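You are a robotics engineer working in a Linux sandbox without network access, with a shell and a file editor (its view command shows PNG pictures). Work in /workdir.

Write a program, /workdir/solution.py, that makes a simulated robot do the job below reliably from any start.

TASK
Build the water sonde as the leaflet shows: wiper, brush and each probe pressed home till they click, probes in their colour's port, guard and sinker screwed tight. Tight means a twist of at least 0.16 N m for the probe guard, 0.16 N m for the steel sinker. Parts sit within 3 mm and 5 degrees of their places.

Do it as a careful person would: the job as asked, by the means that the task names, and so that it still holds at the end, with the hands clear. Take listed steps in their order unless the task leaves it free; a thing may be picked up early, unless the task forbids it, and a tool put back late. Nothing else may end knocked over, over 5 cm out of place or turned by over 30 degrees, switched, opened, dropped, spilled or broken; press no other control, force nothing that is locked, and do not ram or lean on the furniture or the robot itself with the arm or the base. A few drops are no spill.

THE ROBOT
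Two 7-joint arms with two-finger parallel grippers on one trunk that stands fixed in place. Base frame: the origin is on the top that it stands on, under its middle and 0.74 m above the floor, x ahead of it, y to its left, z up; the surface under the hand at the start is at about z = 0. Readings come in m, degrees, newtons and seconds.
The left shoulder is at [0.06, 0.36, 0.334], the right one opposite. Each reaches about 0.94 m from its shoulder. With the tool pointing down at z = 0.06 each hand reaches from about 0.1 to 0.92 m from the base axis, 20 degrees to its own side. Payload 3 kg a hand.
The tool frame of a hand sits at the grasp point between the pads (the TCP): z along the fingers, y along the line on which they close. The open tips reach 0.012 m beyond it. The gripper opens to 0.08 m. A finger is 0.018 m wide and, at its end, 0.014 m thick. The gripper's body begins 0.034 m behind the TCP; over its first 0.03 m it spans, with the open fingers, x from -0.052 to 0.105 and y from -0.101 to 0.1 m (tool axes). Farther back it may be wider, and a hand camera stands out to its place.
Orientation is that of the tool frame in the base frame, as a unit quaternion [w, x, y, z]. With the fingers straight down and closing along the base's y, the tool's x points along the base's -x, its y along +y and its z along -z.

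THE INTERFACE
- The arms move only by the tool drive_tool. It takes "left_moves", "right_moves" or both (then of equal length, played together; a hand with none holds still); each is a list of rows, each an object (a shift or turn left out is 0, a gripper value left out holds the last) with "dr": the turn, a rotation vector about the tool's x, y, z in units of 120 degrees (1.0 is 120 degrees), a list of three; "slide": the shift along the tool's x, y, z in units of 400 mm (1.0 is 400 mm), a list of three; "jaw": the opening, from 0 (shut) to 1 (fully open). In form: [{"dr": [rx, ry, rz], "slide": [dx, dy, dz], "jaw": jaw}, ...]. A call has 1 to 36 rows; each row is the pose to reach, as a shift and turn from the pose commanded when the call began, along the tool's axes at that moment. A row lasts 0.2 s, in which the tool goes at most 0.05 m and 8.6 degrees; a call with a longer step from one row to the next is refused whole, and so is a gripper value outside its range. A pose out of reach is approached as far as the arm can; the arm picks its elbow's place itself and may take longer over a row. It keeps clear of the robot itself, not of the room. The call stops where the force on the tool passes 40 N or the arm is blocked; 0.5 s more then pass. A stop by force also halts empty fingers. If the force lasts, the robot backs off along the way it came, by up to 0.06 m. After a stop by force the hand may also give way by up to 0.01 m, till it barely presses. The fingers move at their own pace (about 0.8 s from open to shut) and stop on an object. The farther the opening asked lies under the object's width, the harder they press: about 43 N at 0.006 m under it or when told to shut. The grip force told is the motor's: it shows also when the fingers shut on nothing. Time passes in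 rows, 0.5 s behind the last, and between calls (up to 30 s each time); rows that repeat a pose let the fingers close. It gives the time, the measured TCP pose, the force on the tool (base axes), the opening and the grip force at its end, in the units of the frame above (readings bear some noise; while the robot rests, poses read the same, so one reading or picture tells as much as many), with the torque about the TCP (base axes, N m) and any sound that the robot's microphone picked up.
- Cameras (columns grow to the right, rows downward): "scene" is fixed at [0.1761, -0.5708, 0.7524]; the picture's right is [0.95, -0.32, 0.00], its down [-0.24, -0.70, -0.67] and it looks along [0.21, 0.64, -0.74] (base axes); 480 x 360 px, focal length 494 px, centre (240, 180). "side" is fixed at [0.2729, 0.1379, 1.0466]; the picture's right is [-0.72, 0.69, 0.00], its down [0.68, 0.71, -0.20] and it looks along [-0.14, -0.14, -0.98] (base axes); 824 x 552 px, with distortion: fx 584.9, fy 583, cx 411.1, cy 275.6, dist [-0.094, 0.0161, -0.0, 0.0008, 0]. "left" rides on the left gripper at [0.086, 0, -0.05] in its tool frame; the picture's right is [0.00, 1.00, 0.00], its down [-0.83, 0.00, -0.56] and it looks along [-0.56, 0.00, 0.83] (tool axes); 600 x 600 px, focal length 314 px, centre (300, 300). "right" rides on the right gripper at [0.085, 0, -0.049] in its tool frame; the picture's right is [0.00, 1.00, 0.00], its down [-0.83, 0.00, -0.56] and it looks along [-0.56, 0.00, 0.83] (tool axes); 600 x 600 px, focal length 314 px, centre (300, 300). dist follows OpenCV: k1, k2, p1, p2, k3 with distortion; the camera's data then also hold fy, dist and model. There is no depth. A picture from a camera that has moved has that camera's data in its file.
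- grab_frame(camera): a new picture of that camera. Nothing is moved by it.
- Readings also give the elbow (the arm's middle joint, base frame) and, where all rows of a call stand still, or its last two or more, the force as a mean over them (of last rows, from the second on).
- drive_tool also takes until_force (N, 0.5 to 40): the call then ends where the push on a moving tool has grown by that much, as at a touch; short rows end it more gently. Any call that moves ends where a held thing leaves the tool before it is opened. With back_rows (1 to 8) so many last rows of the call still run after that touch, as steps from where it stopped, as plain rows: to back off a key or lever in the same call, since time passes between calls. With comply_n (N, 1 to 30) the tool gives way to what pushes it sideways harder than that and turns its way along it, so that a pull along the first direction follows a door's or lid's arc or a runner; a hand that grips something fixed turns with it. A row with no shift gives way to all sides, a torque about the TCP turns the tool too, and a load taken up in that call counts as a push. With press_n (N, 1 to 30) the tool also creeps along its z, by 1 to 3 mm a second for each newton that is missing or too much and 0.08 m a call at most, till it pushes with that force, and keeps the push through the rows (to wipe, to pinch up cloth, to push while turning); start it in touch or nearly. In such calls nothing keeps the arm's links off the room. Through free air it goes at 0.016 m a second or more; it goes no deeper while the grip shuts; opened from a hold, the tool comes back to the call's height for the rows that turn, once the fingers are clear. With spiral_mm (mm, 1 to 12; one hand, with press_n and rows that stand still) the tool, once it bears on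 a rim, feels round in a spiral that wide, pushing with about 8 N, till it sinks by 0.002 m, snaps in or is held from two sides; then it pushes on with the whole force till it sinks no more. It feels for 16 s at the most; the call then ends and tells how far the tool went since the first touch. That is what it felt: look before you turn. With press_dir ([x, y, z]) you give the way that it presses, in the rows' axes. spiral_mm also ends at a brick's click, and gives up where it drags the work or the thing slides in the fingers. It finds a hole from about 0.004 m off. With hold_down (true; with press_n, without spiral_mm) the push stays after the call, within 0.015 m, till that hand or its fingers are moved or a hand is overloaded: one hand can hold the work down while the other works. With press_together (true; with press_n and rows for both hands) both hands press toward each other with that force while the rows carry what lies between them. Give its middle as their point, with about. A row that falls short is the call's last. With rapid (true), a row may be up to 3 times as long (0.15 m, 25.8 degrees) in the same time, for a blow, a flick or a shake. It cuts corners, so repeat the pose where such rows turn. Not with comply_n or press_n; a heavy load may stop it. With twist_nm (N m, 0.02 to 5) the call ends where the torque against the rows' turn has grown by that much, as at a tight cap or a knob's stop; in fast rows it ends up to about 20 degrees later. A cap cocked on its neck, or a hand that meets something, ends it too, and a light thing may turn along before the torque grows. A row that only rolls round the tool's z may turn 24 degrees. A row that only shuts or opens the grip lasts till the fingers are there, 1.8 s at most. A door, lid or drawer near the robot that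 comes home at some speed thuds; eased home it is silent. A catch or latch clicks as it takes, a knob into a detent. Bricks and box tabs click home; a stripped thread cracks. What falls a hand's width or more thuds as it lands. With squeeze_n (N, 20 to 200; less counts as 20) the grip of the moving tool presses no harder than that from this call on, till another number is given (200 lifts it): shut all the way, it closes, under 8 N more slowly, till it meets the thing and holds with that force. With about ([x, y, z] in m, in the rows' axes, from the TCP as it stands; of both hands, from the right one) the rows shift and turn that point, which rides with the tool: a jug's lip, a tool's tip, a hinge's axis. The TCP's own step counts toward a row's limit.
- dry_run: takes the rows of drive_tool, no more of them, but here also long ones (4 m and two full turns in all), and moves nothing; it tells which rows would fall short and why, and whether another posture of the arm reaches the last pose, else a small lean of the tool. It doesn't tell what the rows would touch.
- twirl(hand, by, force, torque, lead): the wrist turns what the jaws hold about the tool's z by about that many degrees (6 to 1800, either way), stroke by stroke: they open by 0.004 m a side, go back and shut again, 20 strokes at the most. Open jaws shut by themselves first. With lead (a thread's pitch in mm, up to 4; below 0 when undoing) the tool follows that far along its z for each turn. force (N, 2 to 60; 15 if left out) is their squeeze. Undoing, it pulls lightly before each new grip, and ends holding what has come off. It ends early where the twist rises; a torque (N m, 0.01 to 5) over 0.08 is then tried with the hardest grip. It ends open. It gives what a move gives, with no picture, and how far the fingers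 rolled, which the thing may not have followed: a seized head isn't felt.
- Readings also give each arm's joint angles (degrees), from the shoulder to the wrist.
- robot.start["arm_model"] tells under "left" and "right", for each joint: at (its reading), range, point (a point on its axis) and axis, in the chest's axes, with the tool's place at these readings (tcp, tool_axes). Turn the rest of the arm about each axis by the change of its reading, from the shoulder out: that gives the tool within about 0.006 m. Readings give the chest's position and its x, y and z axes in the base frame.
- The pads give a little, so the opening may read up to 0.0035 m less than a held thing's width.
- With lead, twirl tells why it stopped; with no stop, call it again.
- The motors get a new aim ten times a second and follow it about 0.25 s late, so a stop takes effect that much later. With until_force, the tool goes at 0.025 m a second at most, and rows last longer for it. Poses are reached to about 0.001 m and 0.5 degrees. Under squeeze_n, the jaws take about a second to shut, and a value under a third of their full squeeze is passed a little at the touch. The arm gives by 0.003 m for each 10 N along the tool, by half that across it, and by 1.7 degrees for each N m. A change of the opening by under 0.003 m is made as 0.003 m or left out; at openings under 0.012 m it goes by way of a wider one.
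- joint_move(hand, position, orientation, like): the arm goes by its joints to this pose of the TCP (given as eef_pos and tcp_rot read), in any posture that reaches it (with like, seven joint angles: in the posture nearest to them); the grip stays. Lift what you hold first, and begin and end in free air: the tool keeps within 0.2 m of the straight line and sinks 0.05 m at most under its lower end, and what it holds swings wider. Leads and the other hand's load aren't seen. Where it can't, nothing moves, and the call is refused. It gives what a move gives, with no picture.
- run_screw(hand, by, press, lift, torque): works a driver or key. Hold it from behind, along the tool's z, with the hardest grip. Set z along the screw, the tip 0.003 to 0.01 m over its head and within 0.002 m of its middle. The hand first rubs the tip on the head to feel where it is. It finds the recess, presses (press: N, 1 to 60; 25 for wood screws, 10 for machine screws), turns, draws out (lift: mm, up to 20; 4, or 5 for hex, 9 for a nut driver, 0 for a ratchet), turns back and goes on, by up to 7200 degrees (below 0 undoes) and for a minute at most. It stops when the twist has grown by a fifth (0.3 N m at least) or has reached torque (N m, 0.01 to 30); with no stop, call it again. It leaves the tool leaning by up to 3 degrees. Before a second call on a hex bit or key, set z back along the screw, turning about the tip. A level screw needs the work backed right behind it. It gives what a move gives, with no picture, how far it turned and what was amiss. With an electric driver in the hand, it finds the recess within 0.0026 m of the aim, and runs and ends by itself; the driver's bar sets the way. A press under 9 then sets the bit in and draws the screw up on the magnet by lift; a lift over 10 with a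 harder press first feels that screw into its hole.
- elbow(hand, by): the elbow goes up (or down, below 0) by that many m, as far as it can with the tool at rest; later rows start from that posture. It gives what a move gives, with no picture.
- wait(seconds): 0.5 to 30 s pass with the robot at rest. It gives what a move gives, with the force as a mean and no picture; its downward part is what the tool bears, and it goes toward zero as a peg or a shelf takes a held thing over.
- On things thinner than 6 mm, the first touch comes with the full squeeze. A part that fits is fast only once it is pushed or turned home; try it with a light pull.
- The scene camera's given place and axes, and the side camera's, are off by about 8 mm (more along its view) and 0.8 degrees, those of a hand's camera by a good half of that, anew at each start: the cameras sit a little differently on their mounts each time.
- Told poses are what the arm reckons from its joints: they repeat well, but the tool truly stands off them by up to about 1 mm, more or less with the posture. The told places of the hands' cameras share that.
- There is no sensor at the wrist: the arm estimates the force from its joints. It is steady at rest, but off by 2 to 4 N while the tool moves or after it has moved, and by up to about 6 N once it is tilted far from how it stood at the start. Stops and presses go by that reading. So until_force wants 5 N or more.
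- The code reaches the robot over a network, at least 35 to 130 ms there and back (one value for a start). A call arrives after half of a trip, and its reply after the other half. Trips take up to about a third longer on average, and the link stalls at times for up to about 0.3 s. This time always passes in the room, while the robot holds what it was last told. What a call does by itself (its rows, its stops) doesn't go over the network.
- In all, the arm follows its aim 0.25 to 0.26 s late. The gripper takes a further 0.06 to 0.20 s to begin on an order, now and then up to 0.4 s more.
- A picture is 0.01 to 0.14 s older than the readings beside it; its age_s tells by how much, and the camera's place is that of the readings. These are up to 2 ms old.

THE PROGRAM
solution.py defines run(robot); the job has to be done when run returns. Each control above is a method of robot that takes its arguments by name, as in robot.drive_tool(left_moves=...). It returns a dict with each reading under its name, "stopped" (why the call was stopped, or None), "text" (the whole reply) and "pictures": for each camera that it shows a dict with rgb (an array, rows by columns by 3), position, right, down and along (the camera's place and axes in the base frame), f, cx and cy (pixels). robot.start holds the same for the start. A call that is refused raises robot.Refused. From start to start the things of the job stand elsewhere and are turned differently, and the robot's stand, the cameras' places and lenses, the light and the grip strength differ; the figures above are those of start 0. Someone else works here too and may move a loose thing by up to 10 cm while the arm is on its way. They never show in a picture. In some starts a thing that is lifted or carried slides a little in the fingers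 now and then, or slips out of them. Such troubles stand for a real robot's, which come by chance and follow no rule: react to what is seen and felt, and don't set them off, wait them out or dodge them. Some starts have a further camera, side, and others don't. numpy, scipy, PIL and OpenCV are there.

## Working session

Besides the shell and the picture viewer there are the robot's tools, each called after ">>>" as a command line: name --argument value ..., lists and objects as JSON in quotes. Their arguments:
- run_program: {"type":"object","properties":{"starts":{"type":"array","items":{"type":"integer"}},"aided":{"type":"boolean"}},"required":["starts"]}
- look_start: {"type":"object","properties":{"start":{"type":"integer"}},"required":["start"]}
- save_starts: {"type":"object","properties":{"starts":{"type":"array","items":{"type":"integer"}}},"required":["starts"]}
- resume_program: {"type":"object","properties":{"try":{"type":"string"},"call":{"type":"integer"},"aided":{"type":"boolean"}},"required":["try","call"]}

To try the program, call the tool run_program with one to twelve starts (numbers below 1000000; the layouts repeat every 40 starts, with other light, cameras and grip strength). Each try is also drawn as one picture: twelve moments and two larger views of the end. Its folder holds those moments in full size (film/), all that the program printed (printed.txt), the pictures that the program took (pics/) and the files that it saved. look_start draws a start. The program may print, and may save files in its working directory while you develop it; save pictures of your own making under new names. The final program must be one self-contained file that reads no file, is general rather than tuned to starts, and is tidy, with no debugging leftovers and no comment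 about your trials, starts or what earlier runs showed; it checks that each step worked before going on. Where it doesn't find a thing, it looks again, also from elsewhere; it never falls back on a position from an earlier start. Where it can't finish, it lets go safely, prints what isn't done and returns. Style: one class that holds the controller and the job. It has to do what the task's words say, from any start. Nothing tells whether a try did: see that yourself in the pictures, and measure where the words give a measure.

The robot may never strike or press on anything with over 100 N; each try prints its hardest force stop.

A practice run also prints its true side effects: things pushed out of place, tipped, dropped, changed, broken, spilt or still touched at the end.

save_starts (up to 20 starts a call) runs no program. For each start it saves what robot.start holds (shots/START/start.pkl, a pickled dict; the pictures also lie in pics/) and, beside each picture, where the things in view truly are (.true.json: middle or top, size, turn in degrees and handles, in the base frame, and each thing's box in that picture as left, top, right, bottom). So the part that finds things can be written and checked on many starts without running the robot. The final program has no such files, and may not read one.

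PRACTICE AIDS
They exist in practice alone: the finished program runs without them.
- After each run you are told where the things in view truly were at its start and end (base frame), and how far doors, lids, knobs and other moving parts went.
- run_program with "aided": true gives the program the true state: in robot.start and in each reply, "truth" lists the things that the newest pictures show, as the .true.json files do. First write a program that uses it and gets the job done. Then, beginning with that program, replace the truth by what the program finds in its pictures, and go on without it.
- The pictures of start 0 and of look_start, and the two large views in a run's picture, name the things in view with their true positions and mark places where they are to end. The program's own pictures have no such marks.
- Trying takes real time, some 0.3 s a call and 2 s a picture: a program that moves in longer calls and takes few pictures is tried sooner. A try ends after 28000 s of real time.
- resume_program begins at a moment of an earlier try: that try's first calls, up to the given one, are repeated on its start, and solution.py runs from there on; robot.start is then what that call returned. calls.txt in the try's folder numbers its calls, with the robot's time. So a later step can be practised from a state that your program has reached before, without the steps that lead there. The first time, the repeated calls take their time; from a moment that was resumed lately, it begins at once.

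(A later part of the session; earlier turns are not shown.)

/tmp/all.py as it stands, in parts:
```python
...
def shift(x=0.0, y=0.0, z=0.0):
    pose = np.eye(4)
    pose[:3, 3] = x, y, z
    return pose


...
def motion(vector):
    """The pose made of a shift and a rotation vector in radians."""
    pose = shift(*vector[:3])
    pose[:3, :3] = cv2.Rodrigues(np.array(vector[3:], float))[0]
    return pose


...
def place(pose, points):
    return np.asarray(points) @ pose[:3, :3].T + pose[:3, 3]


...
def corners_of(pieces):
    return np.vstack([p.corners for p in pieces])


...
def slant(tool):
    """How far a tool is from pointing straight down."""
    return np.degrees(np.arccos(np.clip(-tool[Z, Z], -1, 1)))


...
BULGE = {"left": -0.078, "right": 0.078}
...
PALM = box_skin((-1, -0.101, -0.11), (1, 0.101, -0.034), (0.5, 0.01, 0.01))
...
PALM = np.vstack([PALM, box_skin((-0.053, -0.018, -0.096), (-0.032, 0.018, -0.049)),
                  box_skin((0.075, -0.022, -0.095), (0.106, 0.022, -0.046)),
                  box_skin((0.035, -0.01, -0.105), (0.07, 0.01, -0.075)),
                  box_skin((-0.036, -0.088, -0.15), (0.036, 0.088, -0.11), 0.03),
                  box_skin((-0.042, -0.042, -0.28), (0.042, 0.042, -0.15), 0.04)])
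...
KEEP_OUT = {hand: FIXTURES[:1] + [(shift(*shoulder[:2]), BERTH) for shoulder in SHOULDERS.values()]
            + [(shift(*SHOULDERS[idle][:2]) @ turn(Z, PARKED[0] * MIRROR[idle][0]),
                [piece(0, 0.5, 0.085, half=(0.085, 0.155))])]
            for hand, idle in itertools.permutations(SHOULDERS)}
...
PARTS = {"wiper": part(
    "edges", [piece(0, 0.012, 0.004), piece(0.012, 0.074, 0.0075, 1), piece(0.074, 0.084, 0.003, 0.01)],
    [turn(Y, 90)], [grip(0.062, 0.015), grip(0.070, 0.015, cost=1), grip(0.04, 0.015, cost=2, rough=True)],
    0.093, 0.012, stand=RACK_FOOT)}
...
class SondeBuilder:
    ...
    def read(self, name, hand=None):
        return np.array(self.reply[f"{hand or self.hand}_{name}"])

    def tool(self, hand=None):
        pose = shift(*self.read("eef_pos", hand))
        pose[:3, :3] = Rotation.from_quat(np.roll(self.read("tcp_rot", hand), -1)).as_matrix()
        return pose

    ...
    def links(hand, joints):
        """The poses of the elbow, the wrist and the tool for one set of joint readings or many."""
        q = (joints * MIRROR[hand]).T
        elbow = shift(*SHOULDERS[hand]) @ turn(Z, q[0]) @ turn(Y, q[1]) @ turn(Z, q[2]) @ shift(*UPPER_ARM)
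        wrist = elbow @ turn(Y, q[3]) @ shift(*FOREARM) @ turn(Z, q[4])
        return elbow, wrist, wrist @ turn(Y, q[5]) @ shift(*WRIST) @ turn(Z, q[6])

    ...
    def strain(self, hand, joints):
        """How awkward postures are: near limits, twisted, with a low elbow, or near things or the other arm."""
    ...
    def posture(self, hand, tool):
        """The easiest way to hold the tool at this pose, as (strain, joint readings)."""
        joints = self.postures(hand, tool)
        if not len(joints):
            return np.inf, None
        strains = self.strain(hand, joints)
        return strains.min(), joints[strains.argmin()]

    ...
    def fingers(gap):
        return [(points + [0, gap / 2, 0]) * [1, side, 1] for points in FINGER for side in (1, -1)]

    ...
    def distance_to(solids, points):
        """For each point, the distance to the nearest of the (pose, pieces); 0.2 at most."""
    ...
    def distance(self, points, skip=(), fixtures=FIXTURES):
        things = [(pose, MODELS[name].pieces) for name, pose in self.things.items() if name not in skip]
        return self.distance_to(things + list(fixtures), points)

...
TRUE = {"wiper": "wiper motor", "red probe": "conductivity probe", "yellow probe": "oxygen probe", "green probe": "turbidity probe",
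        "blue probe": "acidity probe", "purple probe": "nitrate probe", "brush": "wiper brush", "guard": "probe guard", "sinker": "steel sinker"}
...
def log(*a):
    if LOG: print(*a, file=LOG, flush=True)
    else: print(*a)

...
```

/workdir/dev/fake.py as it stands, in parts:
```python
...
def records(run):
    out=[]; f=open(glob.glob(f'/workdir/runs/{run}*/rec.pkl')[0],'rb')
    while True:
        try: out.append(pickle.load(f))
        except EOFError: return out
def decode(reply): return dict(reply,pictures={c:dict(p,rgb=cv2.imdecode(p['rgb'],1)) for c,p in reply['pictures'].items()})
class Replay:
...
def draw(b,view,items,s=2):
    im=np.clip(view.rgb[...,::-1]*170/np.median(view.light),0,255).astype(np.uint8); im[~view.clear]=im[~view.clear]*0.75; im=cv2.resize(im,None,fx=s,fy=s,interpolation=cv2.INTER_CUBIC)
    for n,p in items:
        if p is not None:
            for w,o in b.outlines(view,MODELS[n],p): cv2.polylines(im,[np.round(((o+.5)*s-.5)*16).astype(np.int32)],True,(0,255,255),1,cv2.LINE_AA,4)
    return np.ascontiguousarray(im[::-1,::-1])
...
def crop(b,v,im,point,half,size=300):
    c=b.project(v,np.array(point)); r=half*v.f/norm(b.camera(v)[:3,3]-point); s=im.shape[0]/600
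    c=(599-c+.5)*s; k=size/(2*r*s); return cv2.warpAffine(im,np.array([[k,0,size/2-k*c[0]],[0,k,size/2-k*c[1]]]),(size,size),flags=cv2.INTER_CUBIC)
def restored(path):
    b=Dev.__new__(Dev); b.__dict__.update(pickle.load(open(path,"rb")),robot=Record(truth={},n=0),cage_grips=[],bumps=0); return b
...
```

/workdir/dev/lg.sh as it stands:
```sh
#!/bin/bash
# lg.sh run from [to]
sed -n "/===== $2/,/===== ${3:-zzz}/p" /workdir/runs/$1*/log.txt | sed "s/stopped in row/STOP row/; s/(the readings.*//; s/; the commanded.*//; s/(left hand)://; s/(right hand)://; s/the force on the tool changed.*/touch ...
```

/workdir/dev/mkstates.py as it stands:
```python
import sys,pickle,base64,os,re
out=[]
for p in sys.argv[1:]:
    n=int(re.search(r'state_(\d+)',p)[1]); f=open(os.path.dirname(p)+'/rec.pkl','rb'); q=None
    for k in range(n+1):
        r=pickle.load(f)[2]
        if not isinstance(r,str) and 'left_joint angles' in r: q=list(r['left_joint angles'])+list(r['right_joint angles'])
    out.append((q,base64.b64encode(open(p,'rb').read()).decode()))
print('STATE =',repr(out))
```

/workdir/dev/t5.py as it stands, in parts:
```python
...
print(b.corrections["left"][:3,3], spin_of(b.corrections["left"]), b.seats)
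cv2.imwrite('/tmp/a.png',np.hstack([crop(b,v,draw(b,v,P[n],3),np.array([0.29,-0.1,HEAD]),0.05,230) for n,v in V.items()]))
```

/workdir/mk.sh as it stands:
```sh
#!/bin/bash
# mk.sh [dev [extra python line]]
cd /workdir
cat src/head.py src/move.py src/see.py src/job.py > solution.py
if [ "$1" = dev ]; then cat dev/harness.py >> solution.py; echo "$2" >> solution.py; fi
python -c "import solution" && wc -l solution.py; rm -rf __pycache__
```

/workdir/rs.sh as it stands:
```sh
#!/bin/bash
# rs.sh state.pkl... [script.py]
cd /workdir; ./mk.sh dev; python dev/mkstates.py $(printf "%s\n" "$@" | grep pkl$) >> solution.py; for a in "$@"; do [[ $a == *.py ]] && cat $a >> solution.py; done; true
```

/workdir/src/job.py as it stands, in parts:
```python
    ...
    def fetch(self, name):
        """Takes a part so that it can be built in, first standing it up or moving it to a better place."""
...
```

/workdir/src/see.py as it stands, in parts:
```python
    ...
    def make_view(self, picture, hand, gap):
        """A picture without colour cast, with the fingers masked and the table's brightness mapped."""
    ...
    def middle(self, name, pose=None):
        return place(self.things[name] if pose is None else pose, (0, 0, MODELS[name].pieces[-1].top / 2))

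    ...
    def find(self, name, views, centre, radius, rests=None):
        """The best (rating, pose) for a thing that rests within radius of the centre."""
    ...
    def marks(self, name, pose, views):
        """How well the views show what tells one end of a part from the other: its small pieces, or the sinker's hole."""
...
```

```bash
cd /workdir && cat dev/sl.py; for r in 032 033 038; do /tmp/py sl.py $r; done 2>&1 | cut -c1-200 | head -70
```

```text
from fake import *
# slides and drops of held parts, from the truth
INV={v:k for k,v in TRUE.items()}
for d in sorted(glob.glob(f'/workdir/runs/{sys.argv[1]}*')):
    run=d.split('/')[-1]; rec=records(run); base={}; prev=None; out=[]
    for n,(name,kw,r) in enumerate(rec):
        if isinstance(r,str) or name not in('drive_tool','joint_move','elbow'): continue
        h=kw.get('hand') or ('left' if 'left_moves' in kw else 'right'); b=SondeBuilder.__new__(SondeBuilder); b.reply=r; T=b.tool(h)
        P={INV[t['name']]:t for t in r.get('truth') or [] if t['name'] in INV}
        if r[h+'_grasp_force']>10:
            if not base:
                c=[(norm(np.array(t['centre'])-T[:3,3]),k) for k,t in P.items()]
                if c and min(c)[0]<0.07: k=min(c)[1]; base=dict(k=k,p=place(inv(T),P[k]['centre']),t=r['time'],z=T[2,3])
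            elif base['k'] in P and not base.get('gone'):
                p=place(inv(T),P[base['k']]['centre']); dd=p-base['p']; t=P[base['k']]
                if norm(dd)>0.0028:
                    out.append(f"#{n} {base['k']} {name[:1]}{len(kw.get(h+'_moves',''))}{[k for k in kw if k in('press_n','until_force','twist_nm')] or ''} dt{r['time']-base['t']:.1f} z{prev:.2f}>{T[2,3]:.2f} d{(dd*1e3).round().astype(int)} gap{r[h+'_finger_gap']} at{t['centre']} tilt{t['tilt']} {r.get('heard') or ''}"); base['p']=p; base['gone']=norm(dd)>0.03
        else: base={}
        prev=T[2,3]
    print(run); print('\n'.join('   '+o for o in out))
032_start100
   #149 purple probe d2 dt1.0 z0.07>0.12 d[-1  0 50] gap0.0 at[0.341, 0.178, 0.047] tilt0 
   #208 brush d22 dt6.2 z0.06>0.22 d[1 0 3] gap0.0137 at[0.292, -0.099, 0.208] tilt0 
032_start101

032_start102

032_start103
   #248 brush d12['twist_nm'] dt5.0 z0.22>0.22 d[-2  2 -1] gap0.0314 at[0.241, -0.049, 0.176] tilt1 
   #253 brush d12['twist_nm'] dt3.4 z0.22>0.21 d[-2  2 -1] gap0.0314 at[0.241, -0.049, 0.176] tilt1 
   #258 brush d10['twist_nm'] dt2.5 z0.21>0.21 d[-3  1 -1] gap0.0314 at[0.241, -0.049, 0.176] tilt1 
032_start104
   #262 guard d14['until_force'] dt13.5 z0.05>0.05 d[ 4 -1 -3] gap0.013 at[0.489, -0.258, 0.073] tilt6 
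032_start105

032_start106

032_start107

032_start108

032_start109
   #267 guard d22 dt6.3 z0.09>0.17 d[3 2 0] gap0.0313 at[0.418, -0.321, 0.131] tilt36 
   #301 brush d12['twist_nm'] dt2.9 z0.22>0.22 d[-3  0 -2] gap0.0313 at[0.291, -0.1, 0.176] tilt1 
   #306 brush d12['twist_nm'] dt2.9 z0.22>0.22 d[-3 -1 -1] gap0.0309 at[0.291, -0.1, 0.176] tilt1 
   #311 brush d12['twist_nm'] dt3.7 z0.22>0.21 d[-4  0 -1] gap0.0313 at[0.291, -0.1, 0.176] tilt1 
   #316 brush d10['twist_nm'] dt2.9 z0.21>0.21 d[-3 -2 -1] gap0.0311 at[0.291, -0.1, 0.176] tilt1 
032_start110

032_start111
   #183 brush d19 dt10.5 z0.45>0.22 d[ 0 -1  4] gap0.0671 at[0.292, 0.002, 0.207] tilt0 
   #275 guard d12 dt3.0 z0.17>0.30 d[-63 106 208] gap0.0 at[0.436, -0.016, 0.043] tilt90 
033_start112
   #267 brush d13['twist_nm'] dt3.6 z0.22>0.22 d[ 2 -1 -1] gap0.0311 at[0.291, 0.0, 0.176] tilt1 
   #282 brush d8['twist_nm'] dt2.5 z0.21>0.21 d[ 2  2 -1] gap0.0311 at[0.291, 0.0, 0.176] tilt1 
033_start113

033_start114
   #274 brush d13['twist_nm'] dt3.2 z0.22>0.22 d[ 0  3 -1] gap0.0314 at[0.29, -0.001, 0.176] tilt0 
033_start115
   #286 guard d14 dt5.3 z0.17>0.33 d[0 0 5] gap0.031 at[0.292, 0.001, 0.27] tilt0 
033_start116

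033_start117
   #256 brush d8['twist_nm'] dt2.2 z0.22>0.21 d[-3  1 -1] gap0.0312 at[0.29, 0.001, 0.176] tilt1 
033_start118

033_start119

033_start122

033_start127
   #270 brush d7['twist_nm'] dt2.2 z0.22>0.21 d[ 3  0 -1] gap0.0312 at[0.291, -0.099, 0.176] tilt1 
033_start129
   #250 purple probe d16['until_force'] dt5.0 z0.06>0.02 d[ -2  -1 -10] gap0.0124 at[0.291, -0.809, 0.007] tilt90 
   #377 guard j0 dt9.5 z0.45>0.45 d[-6  0  3] gap0.0313 at[0.415, -0.593, 0.397] tilt5 
033_start134
   #266 guard d4['press_n'] dt22.0 z0.22>0.22 d[ 3 -1  1] gap0.0314 at[0.29, -0.55, 0.165] tilt0 
038_start200
   #260 brush d8['twist_nm'] dt2.2 z0.21>0.21 d[ 2 -2 -1] gap0.0313 at[0.29, 0.001, 0.176] tilt1 
038_start204
   #288 brush d17 dt4.8 z0.07>0.27 d[224 -81 210] gap0.0 at[0.377, -0.18, 0.008] tilt180 thud
038_start211
   #254 guard d2 dt1.1 z0.12>0.17 d[14 39 38] gap0.0 at[0.315, -0.203, 0.078] tilt28 
   #301 brush d13['twist_nm'] dt3.2 z0.22>0.22 d[ 5 -3 -2] gap0.0315 at[0.294, 0.0, 0.176] tilt3 
   #306 brush d13['twist_nm'] dt5.1 z0.22>0.22 d[ 5 -1 -1] gap0.031 at[0.294, 0.0, 0.176] tilt3 
   #311 brush d13['twist_nm'] dt4.8 z0.21>0.21 d[ 5 -1 -1] gap0.0312 at[0.294, 0.0, 0.176] tilt3 
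   #316 brush d8['twist_nm'] dt3.0 z0.21>0.21 d[ 6  5 -1] gap0.0312 at[0.294, 0.0, 0.176] tilt3 
   #317 brush d28['twist_nm'] dt8.7 z0.21>0.21 d[ 0 -5 -1] gap0.0312 at[0.294, 0.0, 0.176] tilt3 
038_start212
```

```bash
cd /workdir && W=150 dev/lg.sh 038_start211 brush sinker | grep -vE "^held|^find|^plan" | tail -n +9 | cut -c1-150 | awk 'NR<=200' | grep -E "hover brush|note|RECOVER|STOP|press|=====" | head -50
```

```text
  #176 t299.1 r 6 {uf: 7} p[0.2903 0.0002 0.1858] F[-1 -1 3] Tz0.10 g0.067 q[48 -6 10 150 2 36 56] STOP row 6  touch
  #177 t301.3 r 8 {press_n: 30} p[0.2902 0.0005 0.1841] F[-4 -6 31] Tz0.00 g0.067 q[48 -6 10 151 2 35 57] heard: snap
  #178 t303.1 r 6 {press_n: 2} p[0.2899 -0.0000 0.1841] F[-1 -2 2] Tz-0.07 g0.067 q[48 -6 10 151 2 35 56]
note brush [0.2896 0.0003 0.1674] err[-1.4 0.3 -0.8] yaw 90.5 true -91.0 tilt 0
hover brush #181 r0.84 d [0.5 0.4 0. ] err[-0.9 0.7 -0.3] yaw 90.1 true -91.0 tilt 0
===== guard after call 181
note guard [ 0.1982 -0.2418  0.0421] err[0.1 -0.8 -0.9] yaw 74.1 true 156.0 tilt 90
RECOVER guard
note guard [ 0.1921 -0.3043  0.0421] err[0.0 -0.3 -0.9] yaw 77.7 true 167.0 tilt 90
note guard [ 0.192  -0.3065  0.0421] err[0.5 -2.7 -0.9] yaw 77.2 true 167.0 tilt 90
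  #233 t395.7 r 36 {uf: 6} p[0.3496 -0.1802 0.1181] F[0 -1 -2] Tz0.33 g0.031 q[13 8 4 146 35 64 -159] STOP row 13  touch
  #234 t396.9 r 3 {press_n: 2} p[0.3497 -0.1804 0.1181] F[-2 -1 4] Tz0.31 g0.031 q[13 9 4 146 35 64 -159]
note guard [ 0.349  -0.1798  0.0002] err[-0.9 0.0 -0.3] yaw 149.7 true -44.0 tilt 0
note guard [ 0.3492 -0.1803  0.    ] err[-0.8 -0.3 -0.5] yaw 0.0 true -44.0 tilt 0
note sinker [ 0.4833 -0.1936  0.    ] err[0.3 -0.6 0.0] yaw 0.0 true -15.0 tilt 0
  #254 t432.1 l 2  p[0.3487 -0.1830 0.1688] F[1 1 0] Tz0.14 g0.0 q[57 23 6 112 -3 44 -191] STOP row 2  the held thing left the tool
RECOVER guard
note guard [ 0.3488 -0.1828  0.05  ] err[33.8 20.1 37.5] yaw -0.0 true -43.0 tilt 28
note guard [ 0.3388 -0.1919  0.    ] err[0.8 -1.9 -0.5] yaw 0.0 true -41.0 tilt 0
note guard [ 0.3387 -0.1922  0.    ] err[0.7 -2.2 -0.5] yaw 0.0 true -41.0 tilt 0
note sinker [ 0.4845 -0.1946  0.    ] err[1.5 -1.6 0.0] yaw 0.0 true -15.0 tilt 0
  #288 t494.8 l 6 {uf: 7} p[0.2927 -0.0009 0.2225] F[1 1 -0] Tz0.11 g0.031 q[43 -11 15 148 4 42 -30] STOP row 4  touch
  #289 t496.0 l 3 {press_n: 2} p[0.2924 -0.0011 0.2221] F[0 1 0] Tz-0.05 g0.031 q[43 -11 15 148 4 42 -30]
  #291 t498.4 l 5 {uf: 7} p[0.2921 -0.0013 0.2183] F[0 1 2] Tz0.23 g0.031 q[43 -10 15 149 4 41 -29] STOP row 4  touch
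  #292 t501.6 l 4 {press_n: 10, spiral_mm: 4} p[0.2896 0.0006 0.2175] F[0 1 1] Tz0.22 g0.031 q[43 -11 15 150 4 41 -29] the left tool went since the fi
  #293 t502.8 l 3 {press_n: 2} p[0.2896 0.0006 0.2175] F[0 1 1] Tz0.20 g0.031 q[43 -11 15 150 4 41 -29]
  #294 t504.0 l 2 {uf: 8} p[0.2896 0.0007 0.2176] F[1 2 -0] Tz0.05 g0.031 q[43 -11 15 150 4 41 -29] STOP row 2  touch
  #295 t505.4 l 4 {press_n: 2} p[0.2896 0.0007 0.2175] F[1 1 1] Tz0.05 g0.031 q[43 -11 15 150 4 41 -29]
note guard [ 0.2883 -0.0004  0.1015] err[-2.3 -0.1 2.0] yaw 171.0 true 130.0 tilt 0
  #317 t553.2 l 28 {twist_nm: 0.3} p[0.2908 -0.0011 0.2124] F[1 -1 2] Tz-0.19 g0.0312 q[49 -10 8 149 2 40 -161] STOP row 24  twist
  #322 t560.6 l 36 {twist_nm: 0.3} p[0.2892 -0.0010 0.2133] F[-1 0 1] Tz-0.18 g0.031 q[23 -12 35 149 10 41 88] STOP row 2  twist
===== sinker after call 324
```

```bash
cd /workdir && cat > dev/tl.py <<'EOF'
from fake import *
# timeline of true places: tl.py run name,name [from]
rec=records(sys.argv[1]); names=sys.argv[2].split(','); last={}
for n,(name,kw,r) in enumerate(rec):
    if isinstance(r,str) or n<int((sys.argv[3:] or [0])[0]) or n>int((sys.argv[4:] or [9999])[0]): continue
    for t in r.get('truth') or []:
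        for k in names:
            if TRUE.get(k,k)==t['name'] and (k not in last or norm(np.subtract(last[k],t['centre']))>0.0015): last[k]=t['centre']; print(f"#{n} {k} {t['centre']} tilt {t['tilt']} yaw {t['yaw']}")
EOF
/tmp/py tl.py 038_start211 "brush,wiper,red probe" 178; W=150 dev/lg.sh 038_start211 guard sinker | grep -E "^  #(27[6-9]|28[0-9]) |held guard #28|hover guard #2[78]"
```

```text
#178 wiper [0.29, 0.0, 0.135] tilt 0 yaw 122.0
#178 red probe [0.281, -0.028, 0.13] tilt 0 yaw -147.0
#178 brush [0.291, 0.0, 0.176] tilt 0 yaw -91.0
#226 wiper [0.292, 0.0, 0.135] tilt 3 yaw 124.0
#226 red probe [0.283, -0.027, 0.13] tilt 5 yaw -147.0
#226 brush [0.294, 0.0, 0.176] tilt 3 yaw -88.0
hover guard #276 r0.65 d [-0.4 -0.4  0. ] err[0.3 -2.6 -0.5] yaw 0.0 true -41.0 tilt 0
  #277 t472.8 l 3  p[0.3387 -0.1924 0.1678] F[-0 1 1] Tz0.14 g0.048 q[51 24 13 111 -8 45 -187]
  #278 t474.4 l 5 {uf: 8} p[0.3383 -0.1931 0.1486] F[0 0 2] Tz0.28 g0.048 q[51 26 13 112 -8 43 -186]
  #279 t476.6 l 8 {uf: 8} p[0.3384 -0.1929 0.1178] F[1 1 1] Tz0.38 g0.048 q[51 30 12 112 -10 40 -185]
  #280 t477.7 l 1  p[0.3384 -0.1928 0.1178] F[1 1 1] Tz0.37 g0.031 q[51 30 13 112 -10 40 -185]
  #281 t478.9 l 2  p[0.3384 -0.1920 0.1682] F[2 1 -0] Tz0.11 g0.031 q[51 24 13 112 -7 45 -187]
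  #283 t484.8 l 22  p[0.3102 -0.0533 0.3274] F[1 1 -1] Tz0.08 g0.031 q[49 -11 10 131 1 60 -71]
  #284 t487.0 l 8  p[0.2902 -0.0017 0.3263] F[0 0 0] Tz0.28 g0.031 q[44 -21 13 141 5 59 -30]
held guard #285 r0.35 d [-2.3 -0.3  1.8] err[-2.7 1.6 1.8] yaw 171.1 true 130.0 tilt 0
  #286 t488.8 l 5 {uf: 7} p[0.2924 -0.0012 0.3077] F[0 1 -0] Tz0.37 g0.031 q[43 -19 13 142 6 57 -31]
  #287 t493.4 l 20 {uf: 7} p[0.2925 -0.0012 0.2284] F[0 0 1] Tz0.35 g0.031 q[43 -12 15 148 4 43 -29]
  #288 t494.8 l 6 {uf: 7} p[0.2927 -0.0009 0.2225] F[1 1 -0] Tz0.11 g0.031 q[43 -11 15 148 4 42 -30] STOP row 4  touch
  #289 t496.0 l 3 {press_n: 2} p[0.2924 -0.0011 0.2221] F[0 1 0] Tz-0.05 g0.031 q[43 -11 15 148 4 42 -30]
```

```bash
cd /workdir && W=170 dev/lg.sh 038_start211 guard sinker | grep -vE "^held|^find" | sed -n '/#21[6-9] /,/#233 /p' | cut -c1-170; cat > /tmp/a.py <<'EOF'
from fake import *
import fake,re; fake.LOG=open('/dev/null','w')
b=restored('/workdir/runs/038_start211/state_181.pkl'); rec=records('038_start211'); b.hand='right'
for n in range(222,229):
    name,kw,r=rec[n]
    if name=='drive_tool':
        b.reply=r; t=[t for t in r['truth'] if t['name']=='probe guard']; print(n,b.tool()[:3,3],slant(b.tool()).round(),t and (t[0]['centre'],t[0]['tilt']))
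EOF
/tmp/py /tmp/a.py
```

```text
  #217 t365.9 l 7  p[0.2501 -0.1106 0.4496] F[0 2 1] Tz0.13 g0.08 q[66 -10 2 112 0 78 8]
  #218 t368.9 l JM  p[0.4138 0.6764 0.4673] F[1 2 1] Tz0.05 g0.08 q[32 -37 -56 115 -31 87 -2]
  #219 t370.5 r 1  p[0.4134 -0.6778 0.4500] F[-1 0 1] Tz0.13 g0.0798 q[32 -38 -57 118 -31 84 -2]
  #220 t373.1 r JM  p[0.2361 -0.1643 0.4503] F[-2 -1 2] Tz0.40 g0.0798 q[51 -26 7 128 -13 120 -23]
  #222 t376.2 r 10  p[0.2181 -0.1904 0.1919] F[-1 -1 1] Tz0.43 g0.0478 q[50 -13 9 157 -12 79 -13]
hover guard #223 r0.64 d [-0.4  2.1  0. ] err[-0.5 -0.4 -0.9] yaw 77.7 true 167.0 tilt 90
  #224 t377.6 r 3  p[0.2162 -0.1898 0.0917] F[-2 -3 -0] Tz0.40 g0.0478 q[48 5 9 158 -17 62 -6]
  #225 t379.2 r 5 {uf: 8} p[0.2164 -0.1879 0.0725] F[-1 -2 0] Tz0.38 g0.0478 q[48 9 9 156 -19 59 -5]
  #226 t381.4 r 8 {uf: 8} p[0.2170 -0.1890 0.0428] F[-2 -1 1] Tz0.31 g0.0478 q[48 15 8 155 -21 54 -2] the right wrist leant on something, up to 11 N
  #227 t382.4 r 1  p[0.2167 -0.1892 0.0428] F[-2 -0 2] Tz0.30 g0.031 q[48 15 8 156 -21 54 -2] the right wrist leant on something, up to 5 N
  #228 t383.5 r 2  p[0.2170 -0.1901 0.0922] F[-2 -1 -1] Tz0.34 g0.031 q[47 5 10 158 -17 62 -6] the right wrist leant on something, up to 4 N
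  #229 t386.2 r 9  p[0.2338 -0.1617 0.4503] F[-2 -2 -1] Tz0.30 g0.031 q[50 -26 9 128 -13 120 -23]
  #230 t389.8 r JM  p[0.3507 -0.1795 0.4500] F[-1 -0 -5] Tz0.06 g0.031 q[11 -21 2 125 30 109 -137]
  #232 t392.6 r 10  p[0.3495 -0.1807 0.1683] F[1 1 -5] Tz0.38 g0.031 q[12 1 4 146 33 71 -155]
  #233 t395.7 r 36 {uf: 6} p[0.3496 -0.1802 0.1181] F[0 -1 -2] Tz0.33 g0.031 q[13 8 4 146 35 64 -159] STOP row 13  touch
222 [ 0.2181 -0.1904  0.1919] 45.0 ([0.206, -0.24, 0.043], 90)
224 [ 0.2162 -0.1898  0.0917] 45.0 ([0.206, -0.24, 0.043], 90)
225 [ 0.2164 -0.1879  0.0725] 45.0 ([0.206, -0.24, 0.043], 90)
226 [ 0.217  -0.189   0.0428] 45.0 ([0.206, -0.24, 0.043], 90)
227 [ 0.2167 -0.1892  0.0428] 45.0 ([0.206, -0.24, 0.043], 90)
228 [ 0.217  -0.1901  0.0922] 45.0 ([0.206, -0.241, 0.092], 90)
```

```bash
cd /workdir && cat > /tmp/a.py <<'EOF'
from fake import *
import fake,re; fake.LOG=open('/dev/null','w')
b=restored('/workdir/runs/038_start211/state_181.pkl'); rec=records('038_start211'); b.hand=h='right'
b.reply=rec[226][2]; q=b.read('joint angles'); T=b.tool(); b.things.pop('guard')
s,qp=b.posture(h,T); print('planned',s,qp.round(),'actual',b.strain(h,q[None]),q)
for qq in (q,qp):
    e,w,t=b.links(h,qq); print('wrist',w[:3,3],b.distance(w[None,:3,3]),'bulge',b.distance(place(w,[(0,BULGE[h],0)])), 'mid',b.distance(np.linspace(w[:3,3],place(T,(0,0,-0.207)),5)))
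print('axis',b.distance(place(T,[(0,0,-z) for z in np.arange(0.09,0.3,0.02)])))
P=np.vstack([PALM]); d=b.distance(place(T,P)); print(d.min(),P[d.argmin()])
for n in ('red probe','brush','blue probe','yellow probe'):
    c=place(inv(T)@b.things[n],corners_of(PARTS[n].pieces)); k=norm(c[:,:2],axis=1).argmin(); print(n,c[k],norm(c[k,:2]))
EOF
/tmp/py /tmp/a.py; grep -hE "leant on" runs/03[2-8]*/log.txt | grep -oE "(left|right) [a-z]+ leant on something, up to [0-9]+" | sort | uniq -c
```

```text
planned 0.26961350665094785 [ 48.  15.   8. 155. -21.  54.  -2.] actual [0.2674] [ 47.8  15.4   7.7 155.4 -21.2  54.2  -1.9]
wrist [ 0.2324 -0.1066  0.2516] [0.1133] bulge [0.1405] mid [0.1133 0.0925 0.0725 0.0539 0.039 ]
wrist [ 0.2319 -0.1068  0.2516] [0.1136] bulge [0.1401] mid [0.1136 0.0928 0.0727 0.0541 0.039 ]
axis [0.1017 0.0894 0.0784 0.0651 0.0523 0.0426 0.0384 0.0397 0.0473 0.0569 0.0693]
0.0036426076790390177 [-0.042 -0.042 -0.215]
red probe [-0.0319 -0.024  -0.2067] 0.03991997783214568
brush [-0.0199 -0.0319 -0.2174] 0.03765169240412337
blue probe [-0.0464 -0.0023 -0.2211] 0.0464219821988821
yellow probe [-0.044  -0.0528 -0.2186] 0.0687514833991265
      1 left forearm leant on something, up to 28
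      1 left forearm leant on something, up to 45
      1 left forearm leant on something, up to 85
      1 right wrist leant on something, up to 11
      1 right wrist leant on something, up to 4
      1 right wrist leant on something, up to 5
```

```bash
cd /workdir && W=130 dev/lg.sh 038_start204 brush | grep -vE "^held|^  #|^find" | grep -vE "note (guard|sinker)" | uniq | head -50; /tmp/py tl.py 038_start204 brush,sinker,guard; cat dev/t8.py
```

```text
===== brush after call 161
note brush [ 0.2901 -0.2898  0.    ] err[-1.9 1.2 -0.3] yaw 155.3 true 155.0 tilt 0
plan brush 0 left tilt 0 w 0.014 cost 5.5 0.9s
hover brush #174 r-0.00 d [-4.5  6.   0. ] err[84.6 11.2 -0.3] yaw 155.2 true 151.0 tilt 0
RECOVER brush
note brush [ 0.1966 -0.3053  0.0069] err[-0.6 -3.5 -1.1] yaw 60.9 true 151.0 tilt 0
hover brush #186 r0.87 d [-1.  -0.3  0. ] err[-1.6 -3.8 -1.1] yaw 60.7 true 151.0 tilt 0
note brush [ 0.2055 -0.2871  0.006 ] err[0.7 1.1 -2.1] yaw -118.9 true 151.0 tilt 0
plan brush 0 None 0.0s
plan brush 4 None 0.2s
plan brush 10 None 0.2s
RECOVER brush
note brush [ 0.1963 -0.3054  0.0069] err[-0.9 -3.6 -1.1] yaw 60.6 true 151.0 tilt 0
hover brush #196 r0.87 d [-0.8 -0.2  0. ] err[-1.7 -3.8 -1.1] yaw 60.9 true 151.0 tilt 0
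note brush [ 0.2058 -0.2871  0.0064] err[0.9 1.1 -2.2] yaw -119.8 true 151.0 tilt 0
plan brush 0 None 0.0s
plan brush 4 None 0.2s
plan brush 10 None 0.2s
RECOVER brush
note brush [ 0.1964 -0.3055  0.0069] err[-0.8 -3.7 -1.1] yaw 60.7 true 151.0 tilt 0
hover brush #206 r0.87 d [-0.8 -0.1  0. ] err[-1.6 -3.9 -1.1] yaw 61.0 true 151.0 tilt 0
note brush [ 0.2057 -0.2866  0.0068] err[0.9 1.6 -1.4] yaw -118.8 true 151.0 tilt 0
plan brush 0 None 0.0s
plan brush 4 None 0.2s
plan brush 10 None 0.2s
RECOVER brush
note brush [ 0.1964 -0.3056  0.0069] err[-0.8 -3.8 -1.1] yaw 60.9 true 151.0 tilt 0
hover brush #216 r0.83 d [-0.9  0.3  0. ] err[-1.7 -3.5 -1.1] yaw 60.6 true 151.0 tilt 0
note brush [ 0.2051 -0.2855  0.0071] err[0.8 2.5 -0.9] yaw -115.2 true 151.0 tilt 0
plan brush 0 None 0.0s
plan brush 4 None 0.1s
plan brush 10 None 0.2s
RECOVER brush
note brush [ 0.1965 -0.3053  0.0069] err[-0.8 -3.5 -1.1] yaw 60.9 true 151.0 tilt 0
hover brush #226 r0.87 d [-1.1 -0.4  0. ] err[-1.8 -3.9 -1.1] yaw 60.9 true 151.0 tilt 0
note brush [ 0.2057 -0.2865  0.0068] err[1.0 1.7 -1.1] yaw -118.8 true 151.0 tilt 0
plan brush 0 None 0.0s
plan brush 4 None 0.2s
plan brush 10 None 0.2s
RECOVER brush
note brush [ 0.1967 -0.3057  0.0069] err[-0.5 -3.9 -1.1] yaw 60.8 true 151.0 tilt 0
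hover brush #236 r0.87 d [-1.3  0.1  0. ] err[-1.8 -3.8 -1.1] yaw 60.7 true 151.0 tilt 0
note brush [ 0.2058 -0.2864  0.0072] err[1.1 1.8 -0.9] yaw -118.5 true 151.0 tilt 0
plan brush 0 None 0.0s
plan brush 4 None 0.2s
plan brush 10 None 0.2s
RECOVER brush
note brush [ 0.1966 -0.3056  0.0069] err[-0.7 -3.9 -1.1] yaw 60.9 true 151.0 tilt 0
hover brush #246 r0.87 d [-1.1  0.2  0. ] err[-1.7 -3.7 -1.1] yaw 60.8 true 151.0 tilt 0
note brush [ 0.2059 -0.2864  0.0072] err[1.2 1.8 -0.8] yaw -118.5 true 151.0 tilt 0
#0 brush [0.292, -0.291, 0.008] tilt 0 yaw 155.0
#0 guard [0.185, -0.171, 0.043] tilt 90 yaw 20.0
#0 sinker [0.376, -0.227, 0.011] tilt 0 yaw 84.0
#173 brush [0.201, -0.295, 0.008] tilt 0 yaw 151.0
#267 brush [0.202, -0.295, 0.058] tilt 0 yaw 151.0
#269 brush [0.491, -0.263, 0.057] tilt 12 yaw 120.0
#270 brush [0.491, -0.263, 0.008] tilt 0 yaw 120.0
#286 brush [0.49, -0.263, 0.058] tilt 0 yaw 120.0
#288 brush [0.377, -0.18, 0.008] tilt 180 yaw -54.0
from pl import *
import fake
fake.LOG=open('/dev/null','w')
# lying probes at random places in the true layouts
rng=np.random.default_rng(int(sys.argv[1]))
for k in range(int(sys.argv[2])):
    s=rng.integers(40); b=setup(s); n=RACKED[rng.integers(6)] if len(sys.argv)<4 else sys.argv[3]; start=b.things[n][:3,3]
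    for o in PARTS:
        if o==n: break
        b.things[o]=b.home(o,list(b.seats)[0]); b.built.append(o)
    rest=PARTS[n].rests[rng.integers(1,len(PARTS[n].rests))]; b.things.pop(n)
    while True:
        c=start+rng.uniform(0,1)*(b.things['sonde'][:3,3]-start)+rng.normal(0,0.06,3); p=shift(*c[:2])@turn(Z,rng.uniform(0,360))@rest
        p=shift(z=b.ground(c[None])[0])@p if n in RACKED else p
        if b.distance(place(shift(z=0.001)@p,corners_of(PARTS[n].pieces))).min()>0 and p[Z,3]<0.04+0.1*(n=='guard') and c[0]>0.05: break
    b.things[n]=p; t0=time.time(); room=b.distance(place(p,corners_of(PARTS[n].pieces))+[0,0,0.002],(n,)).min()
    print(s,n,b.middle(n).round(3),round(p[Z,Z],1),round(bearing(p[:2,Z])),f'room {room:.3f}',steps(b,n),f'{time.time()-t0:.0f}s',flush=True)
```

```bash
cd /workdir && ls runs/037_start204/pics | grep png | tail -16 | tr '\n' ' '; tail -95 runs/037_start204/calls.txt | awk '{printf "%s:%s ", $1, substr($4,1,3)}'; cat > /tmp/a.py <<'EOF'
from fake import *
import fake,re; fake.LOG=open('/dev/null','w')
b=restored('/workdir/runs/038_start204/state_161.pkl'); rec=records('038_start204'); b.hand='left'; b.refused=[]
L=open('/workdir/runs/038_start204/log.txt').read(); F=re.findall(r'find brush (\[.*?\])',L[L.index('===== brush'):]); print(F[:8])
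def view(n):
    h=rec[n][1]['camera']; v=b.make_view(decode(rec[n][2])['pictures'][h],h,0.08); v.n=n; return v
c=np.array([0.201,-0.295,0.008]); ims=[]
for ns in (eval(F[1]),eval(F[2])):
    V=[view(n) for n in ns]
    for rest in PARTS['brush'].rests:
        r,p=b.find('brush',V,c,0.05,[rest]); print(ns,round(rest[Z,Z]),round(r,2),round(b.marks('brush',p,V),2),b.middle('brush',p))
    ims+=[crop(b,v,draw(b,v,[],3),c,0.05,240) for v in V]
cv2.imwrite('/tmp/a.png',np.hstack(ims))
EOF
/tmp/py /tmp/a.py; python - <<'EOF'
import cv2,glob,numpy as np
P=sorted(glob.glob('/workdir/runs/037_start204/pics/*.png'))[-7:]
a=cv2.imread('/tmp/a.png'); b=np.hstack([cv2.resize(cv2.imread(p)[::-1,::-1][150:,75:525],(240,240)) for p in P[-5:]])
W=max(a.shape[1],b.shape[1]); pad=lambda x:np.pad(x,((0,0),(0,W-x.shape[1]),(0,0)))
cv2.imwrite('/tmp/a.png',np.vstack([pad(a),pad(b)])); print(P[-5:])
EOF
```

```text
183_right.png 195_right.png 198_right.png 206_left.png 211_left.png 214_left.png 217_left.png 224_left.png 228_left.png 233_left.png 245_left.png 248_left.png 252_left.png 256_left.png 261_left.png 264_left.png 177:dri 178:gra 179:dry 180:dri 181:gra 182:dry 183:dri 184:gra 185:dry 186:dri 187:joi 188:dry 189:dri 190:gra 191:dry 192:dri 193:dri 194:gra 195:elb 196:dry 197:dri 198:gra 199:dri 200:dri 201:dri 202:dri 203:dry 204:dri 205:dri 206:dri 207:dry 208:dri 209:gra 210:dry 211:dri 212:gra 213:dry 214:dri 215:dri 216:gra 217:dry 218:dri 219:dri 220:gra 221:elb 222:dry 223:dri 224:gra 225:dry 226:dri 227:gra 228:dri 229:dri 230:dri 231:dri 232:elb 233:dri 234:dry 235:dri 236:dry 237:dri 238:joi 239:dry 240:dry 241:elb 242:dri 243:joi 244:dry 245:dry 246:elb 247:dri 248:joi 249:dry 250:dry 251:elb 252:dri 253:joi 254:dry 255:dry 256:elb 257:dri 258:joi 259:dry 260:dry 261:elb 262:dri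 263:joi 264:dry 265:dry 266:dri 267:elb 268:dri 269:joi 270:dry 271:dry ['[164, 167]', '[178, 181]', '[186]', '[186]', '[186]', '[190, 193]', '[196]', '[196]']
[178, 181] 1 0.79 0.19 [ 0.2021 -0.2944  0.0077]
[178, 181] 0 0.85 0.55 [ 0.2038 -0.2923  0.0069]
[178, 181] -1 0.69 0.16 [ 0.198  -0.3037  0.0077]
[186] 1 0.85 0.29 [ 0.2026 -0.2947  0.0077]
[186] 0 0.87 0.08 [ 0.1994 -0.2989  0.0069]
[186] -1 0.75 0.23 [ 0.1947 -0.3057  0.0077]
['/workdir/runs/037_start204/pics/248_left.png', '/workdir/runs/037_start204/pics/252_left.png', '/workdir/runs/037_start204/pics/256_left.png', '/workdir/runs/037_start204/pics/261_left.png', '/workdir/runs/037_start204/pics/264_left.png']
```

View /tmp/a.png

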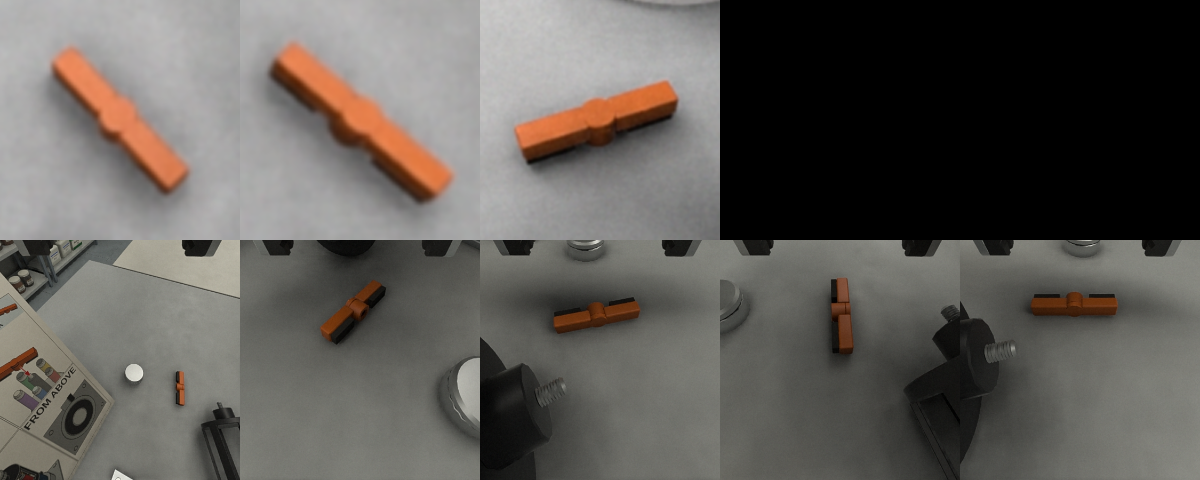

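```bash
cd /workdir && cat > /tmp/s.py <<'EOF'
def SCRIPT(b):
    b.hand='left'; b.lost.add('brush'); b.rests['brush']=PARTS['brush'].rests; b.things['brush']=shift(0.30,-0.2)
    b.fetch('brush')
EOF
./rs.sh runs/038_start204/state_161.pkl /tmp/s.py
```

```text
1446 solution.py
```

>>> resume_program --try "037_start204" --call 206 --aided true

```text
start 204: the program ran to its end; ended at 414 s after 29 calls; force stops 0; side effects: sn brush is still touched; picture: runs/039_start204/film.png
truly, at the start (base frame, m): wiper motor middle [0.265, 0.188, 0.052], turned -87.0 degrees; acidity probe middle [0.312, 0.24, 0.047], turned -87.0 degrees; conductivity probe middle [0.26, 0.288, 0.047], turned -87.0 degrees; oxygen probe middle [0.315, 0.19, 0.047], turned -87.0 degrees; turbidity probe middle [0.263, 0.238, 0.047], turned -87.0 degrees; nitrate probe middle [0.31, 0.29, 0.047], turned -87.0 degrees; wiper brush middle [0.292, -0.291, 0.008], turned 155.0 degrees; probe guard middle [0.185, -0.171, 0.043], turned 20.0 degrees; steel sinker middle [0.376, -0.227, 0.011], turned 84.0 degrees; leaflet middle [0.511, 0.036, 0.133], turned -97.0 degrees; bleed knob middle [0.39, 0.46, 0.01], turned -90.0 degrees; probe block middle [0.287, 0.239, 0.011], turned -87.0 degrees; extraction cartridge middle [0.295, 0.441, 0.047], turned -90.0 degrees
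truly, at the end (base frame, m): wiper motor middle [0.29, 0.0, 0.135], turned -168.0 degrees; acidity probe middle [0.261, 0.0, 0.13], turned -15.0 degrees; conductivity probe middle [0.281, -0.028, 0.13], turned -148.0 degrees; oxygen probe middle [0.314, -0.017, 0.13], turned -32.0 degrees; turbidity probe middle [0.313, 0.017, 0.13], turned 130.0 degrees; nitrate probe middle [0.281, 0.028, 0.13], turned 21.0 degrees; wiper brush middle [0.254, 0.015, 0.441], turned 135.0 degrees; probe guard middle [0.185, -0.171, 0.043], turned 20.0 degrees; steel sinker middle [0.376, -0.227, 0.011], turned 84.0 degrees; leaflet middle [0.511, 0.036, 0.133], turned -97.0 degrees
Traceback (most recent call last):
  File "solution.py", line 1443, in run
    try: SCRIPT(b) if SCRIPT else b.work()
         ~~~~~~^^^
  File "solution.py", line 1450, in SCRIPT
    b.fetch('brush')
    ~~~~~~~^^^^^^^^^
  File "solution.py", line 1185, in fetch
    self.put_down(aside.goals)
    ~~~~~~~~~~~~~^^^^^^^^^^^^^
  File "solution.py", line 1161, in put_down
    self.travel(shift(z=HOVER) @ goal @ self.held.pose, depth=HOVER)
    ~~~~~~~~~~~^^^^^^^^^^^^^^^^^^^^^^^^^^^^^^^^^^^^^^^^^^^^^^^^^^^^^
  File "solution.py", line 450, in travel
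    raise RuntimeError("a pose is out of reach")
RuntimeError: a pose is out of reach

time 413.1
```

```bash
cd /workdir && grep -vE "^held|^find" runs/039_start204/log.txt | tail -22 | cut -c1-330
```

```text
  #9 t375.3 l 2  p[0.2657 -0.2372 0.0687] F[1 -0 2] Tz-0.07 g0.0796 q[70 36 1 108 -1 36 -149]
  #12 t380.6 l 22  p[0.2765 -0.2412 0.1088] F[-2 0 2] Tz-0.14 g0.0796 q[96 37 -28 106 24 44 -10]
  #13 t383.3 l 11  p[0.2822 -0.2431 0.0688] F[1 0 4] Tz0.06 g0.0796 q[103 46 -36 103 38 44 46]
  #15 t384.7 l JM {'by': 0.02366468898834606} p[0.2822 -0.2430 0.0686] F[0 0 2] Tz-0.18 g0.0796 q[90 40 -21 105 22 39 56]
  #17 t388.1 l 14  p[0.2744 -0.2522 0.0690] F[0 -1 0] Tz-0.01 g0.0796 q[75 39 -5 104 4 38 -12]
hover brush #10 r0.74 d [0.1 0.6 0. ] err[-4.9 -1.4 -1.1] yaw 12.0 true -78.0 tilt 90
note brush [ 0.2866 -0.2394  0.0074] err[1.0 0.0 -0.8] yaw -167.9 true -78.0 tilt 90
note guard [ 0.1551 -0.1124  0.0421] err[0.7 0.6 -0.9] yaw -62.2 true 20.0 tilt 90
note sinker [ 0.3771 -0.2272  0.    ] err[1.1 -0.2 0.0] yaw 0.0 true 84.0 tilt 0
plan brush 0 None 0.0s
plan brush 4 None 0.2s
plan brush 10 left tilt -92 w 0.068 cost 8.1 0.5s
  #20 t398.9 l 16  p[0.2790 -0.2404 0.0660] F[2 -0 3] Tz-0.06 g0.0796 q[90 39 -20 108 24 35 66]
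hover brush #21 r0.88 d [0.6 0.1 0. ] err[1.5 0.1 -0.8] yaw -167.7 true -78.0 tilt 90
  #22 t400.9 l 6 {'until_force': 8} p[0.2799 -0.2413 0.0461] F[1 -1 1] Tz-0.03 g0.0796 q[89 42 -19 106 25 34 65]
  #23 t403.0 l 8 {'until_force': 8} p[0.2786 -0.2411 0.0156] F[-0 1 1] Tz-0.05 g0.0796 q[88 45 -18 105 26 31 65]
  #24 t404.7 l 1  p[0.2787 -0.2411 0.0157] F[-0 0 1] Tz-0.05 g0.0669 q[88 45 -18 105 26 31 65]
  #25 t405.6 l 2  p[0.2782 -0.2411 0.0659] F[1 -1 1] Tz-0.10 g0.0669 q[91 40 -21 107 25 35 66]
  #26 t408.6 l 11  p[0.2507 -0.0978 0.4504] F[1 -0 2] Tz-0.01 g0.0669 q[100 -16 -29 117 -7 75 86]
  #27 t413.1 l JM  p[0.2526 0.0141 0.4505] F[-0 -1 2] Tz0.05 g0.0669 q[60 -29 2 130 -1 80 -73]
  #28 dry left hand would fall short: row 26 (row 26: the arm would meet the robot's body; short by 0.031 m and 0.0 degrees; another posture of the arm reaches the last pose)
  #29 dry left hand would fall short: row 26 (row 26: the arm would meet the robot's body; short by 0.031 m and 0.0 degrees; another posture of the arm reaches the last pose)
```

```bash
cd /workdir && cat > /tmp/a.py <<'EOF'
from fake import *
import fake,re; fake.LOG=open('/dev/null','w')
b=restored('/workdir/runs/038_start204/state_161.pkl'); rec=records('039_start204'); b.hand='left'
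b.reply=rec[27][2]; row=rec[28][1]['left_moves'][-1]
T=b.tool()@motion(np.r_[np.array(row['slide'])*0.4,np.radians(np.array(row['dr'])*120)]); print(T,slant(T)); s,q=b.posture('left',T); print(s,q.round()); e,w,t=b.links('left',q); print(w[:3,3],place(w,(0,BULGE['left'],0)))
P=np.vstack([PALM]+b.fingers(0.068)); d=b.distance_to(KEEP_OUT['left'],place(T,P)); print(d.min(),P[d.argmin()],place(T,P[d.argmin()]))
print(rec[28][2]['text'])
EOF
/tmp/py /tmp/a.py; grep -hE "would (meet|fall)" runs/03[2-8]*/log.txt | grep -oE "would meet [a-z' ]+|beyond[a-z ]+|joint[a-z0-9 ]+" | sort | uniq -c; grep -cE "dry .*short" runs/03[2-8]*/log.txt | grep -v ":0"
```

```text
[[ 0.7035  0.7104  0.0198  0.1295]
 [ 0.71   -0.7038  0.0248  0.1008]
 [ 0.0315 -0.0033 -0.9995  0.0155]
 [ 0.      0.      0.      1.    ]] 1.8179080604526534
3.3299956967005775 [ 18.  22.  36. 163. -93.  15.  10.]
[0.1972 0.1464 0.225 ] [0.1521 0.2101 0.2257]
0.04006873295580836 [-0.053   0.006  -0.0843] [0.0948 0.0568 0.098 ]
left hand would fall short: row 26 (row 26: the arm would meet the robot's body; short by 0.031 m and 0.0 degrees; another posture of the arm reaches the last pose)
      2 joint 1
      2 joint 2
      4 would meet the other arm
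      6 would meet the robot's body
runs/032_start110/log.txt:1
runs/033_start129/log.txt:2
runs/035_start110/log.txt:2
runs/036_start106/log.txt:4
runs/038_start200/log.txt:2
```

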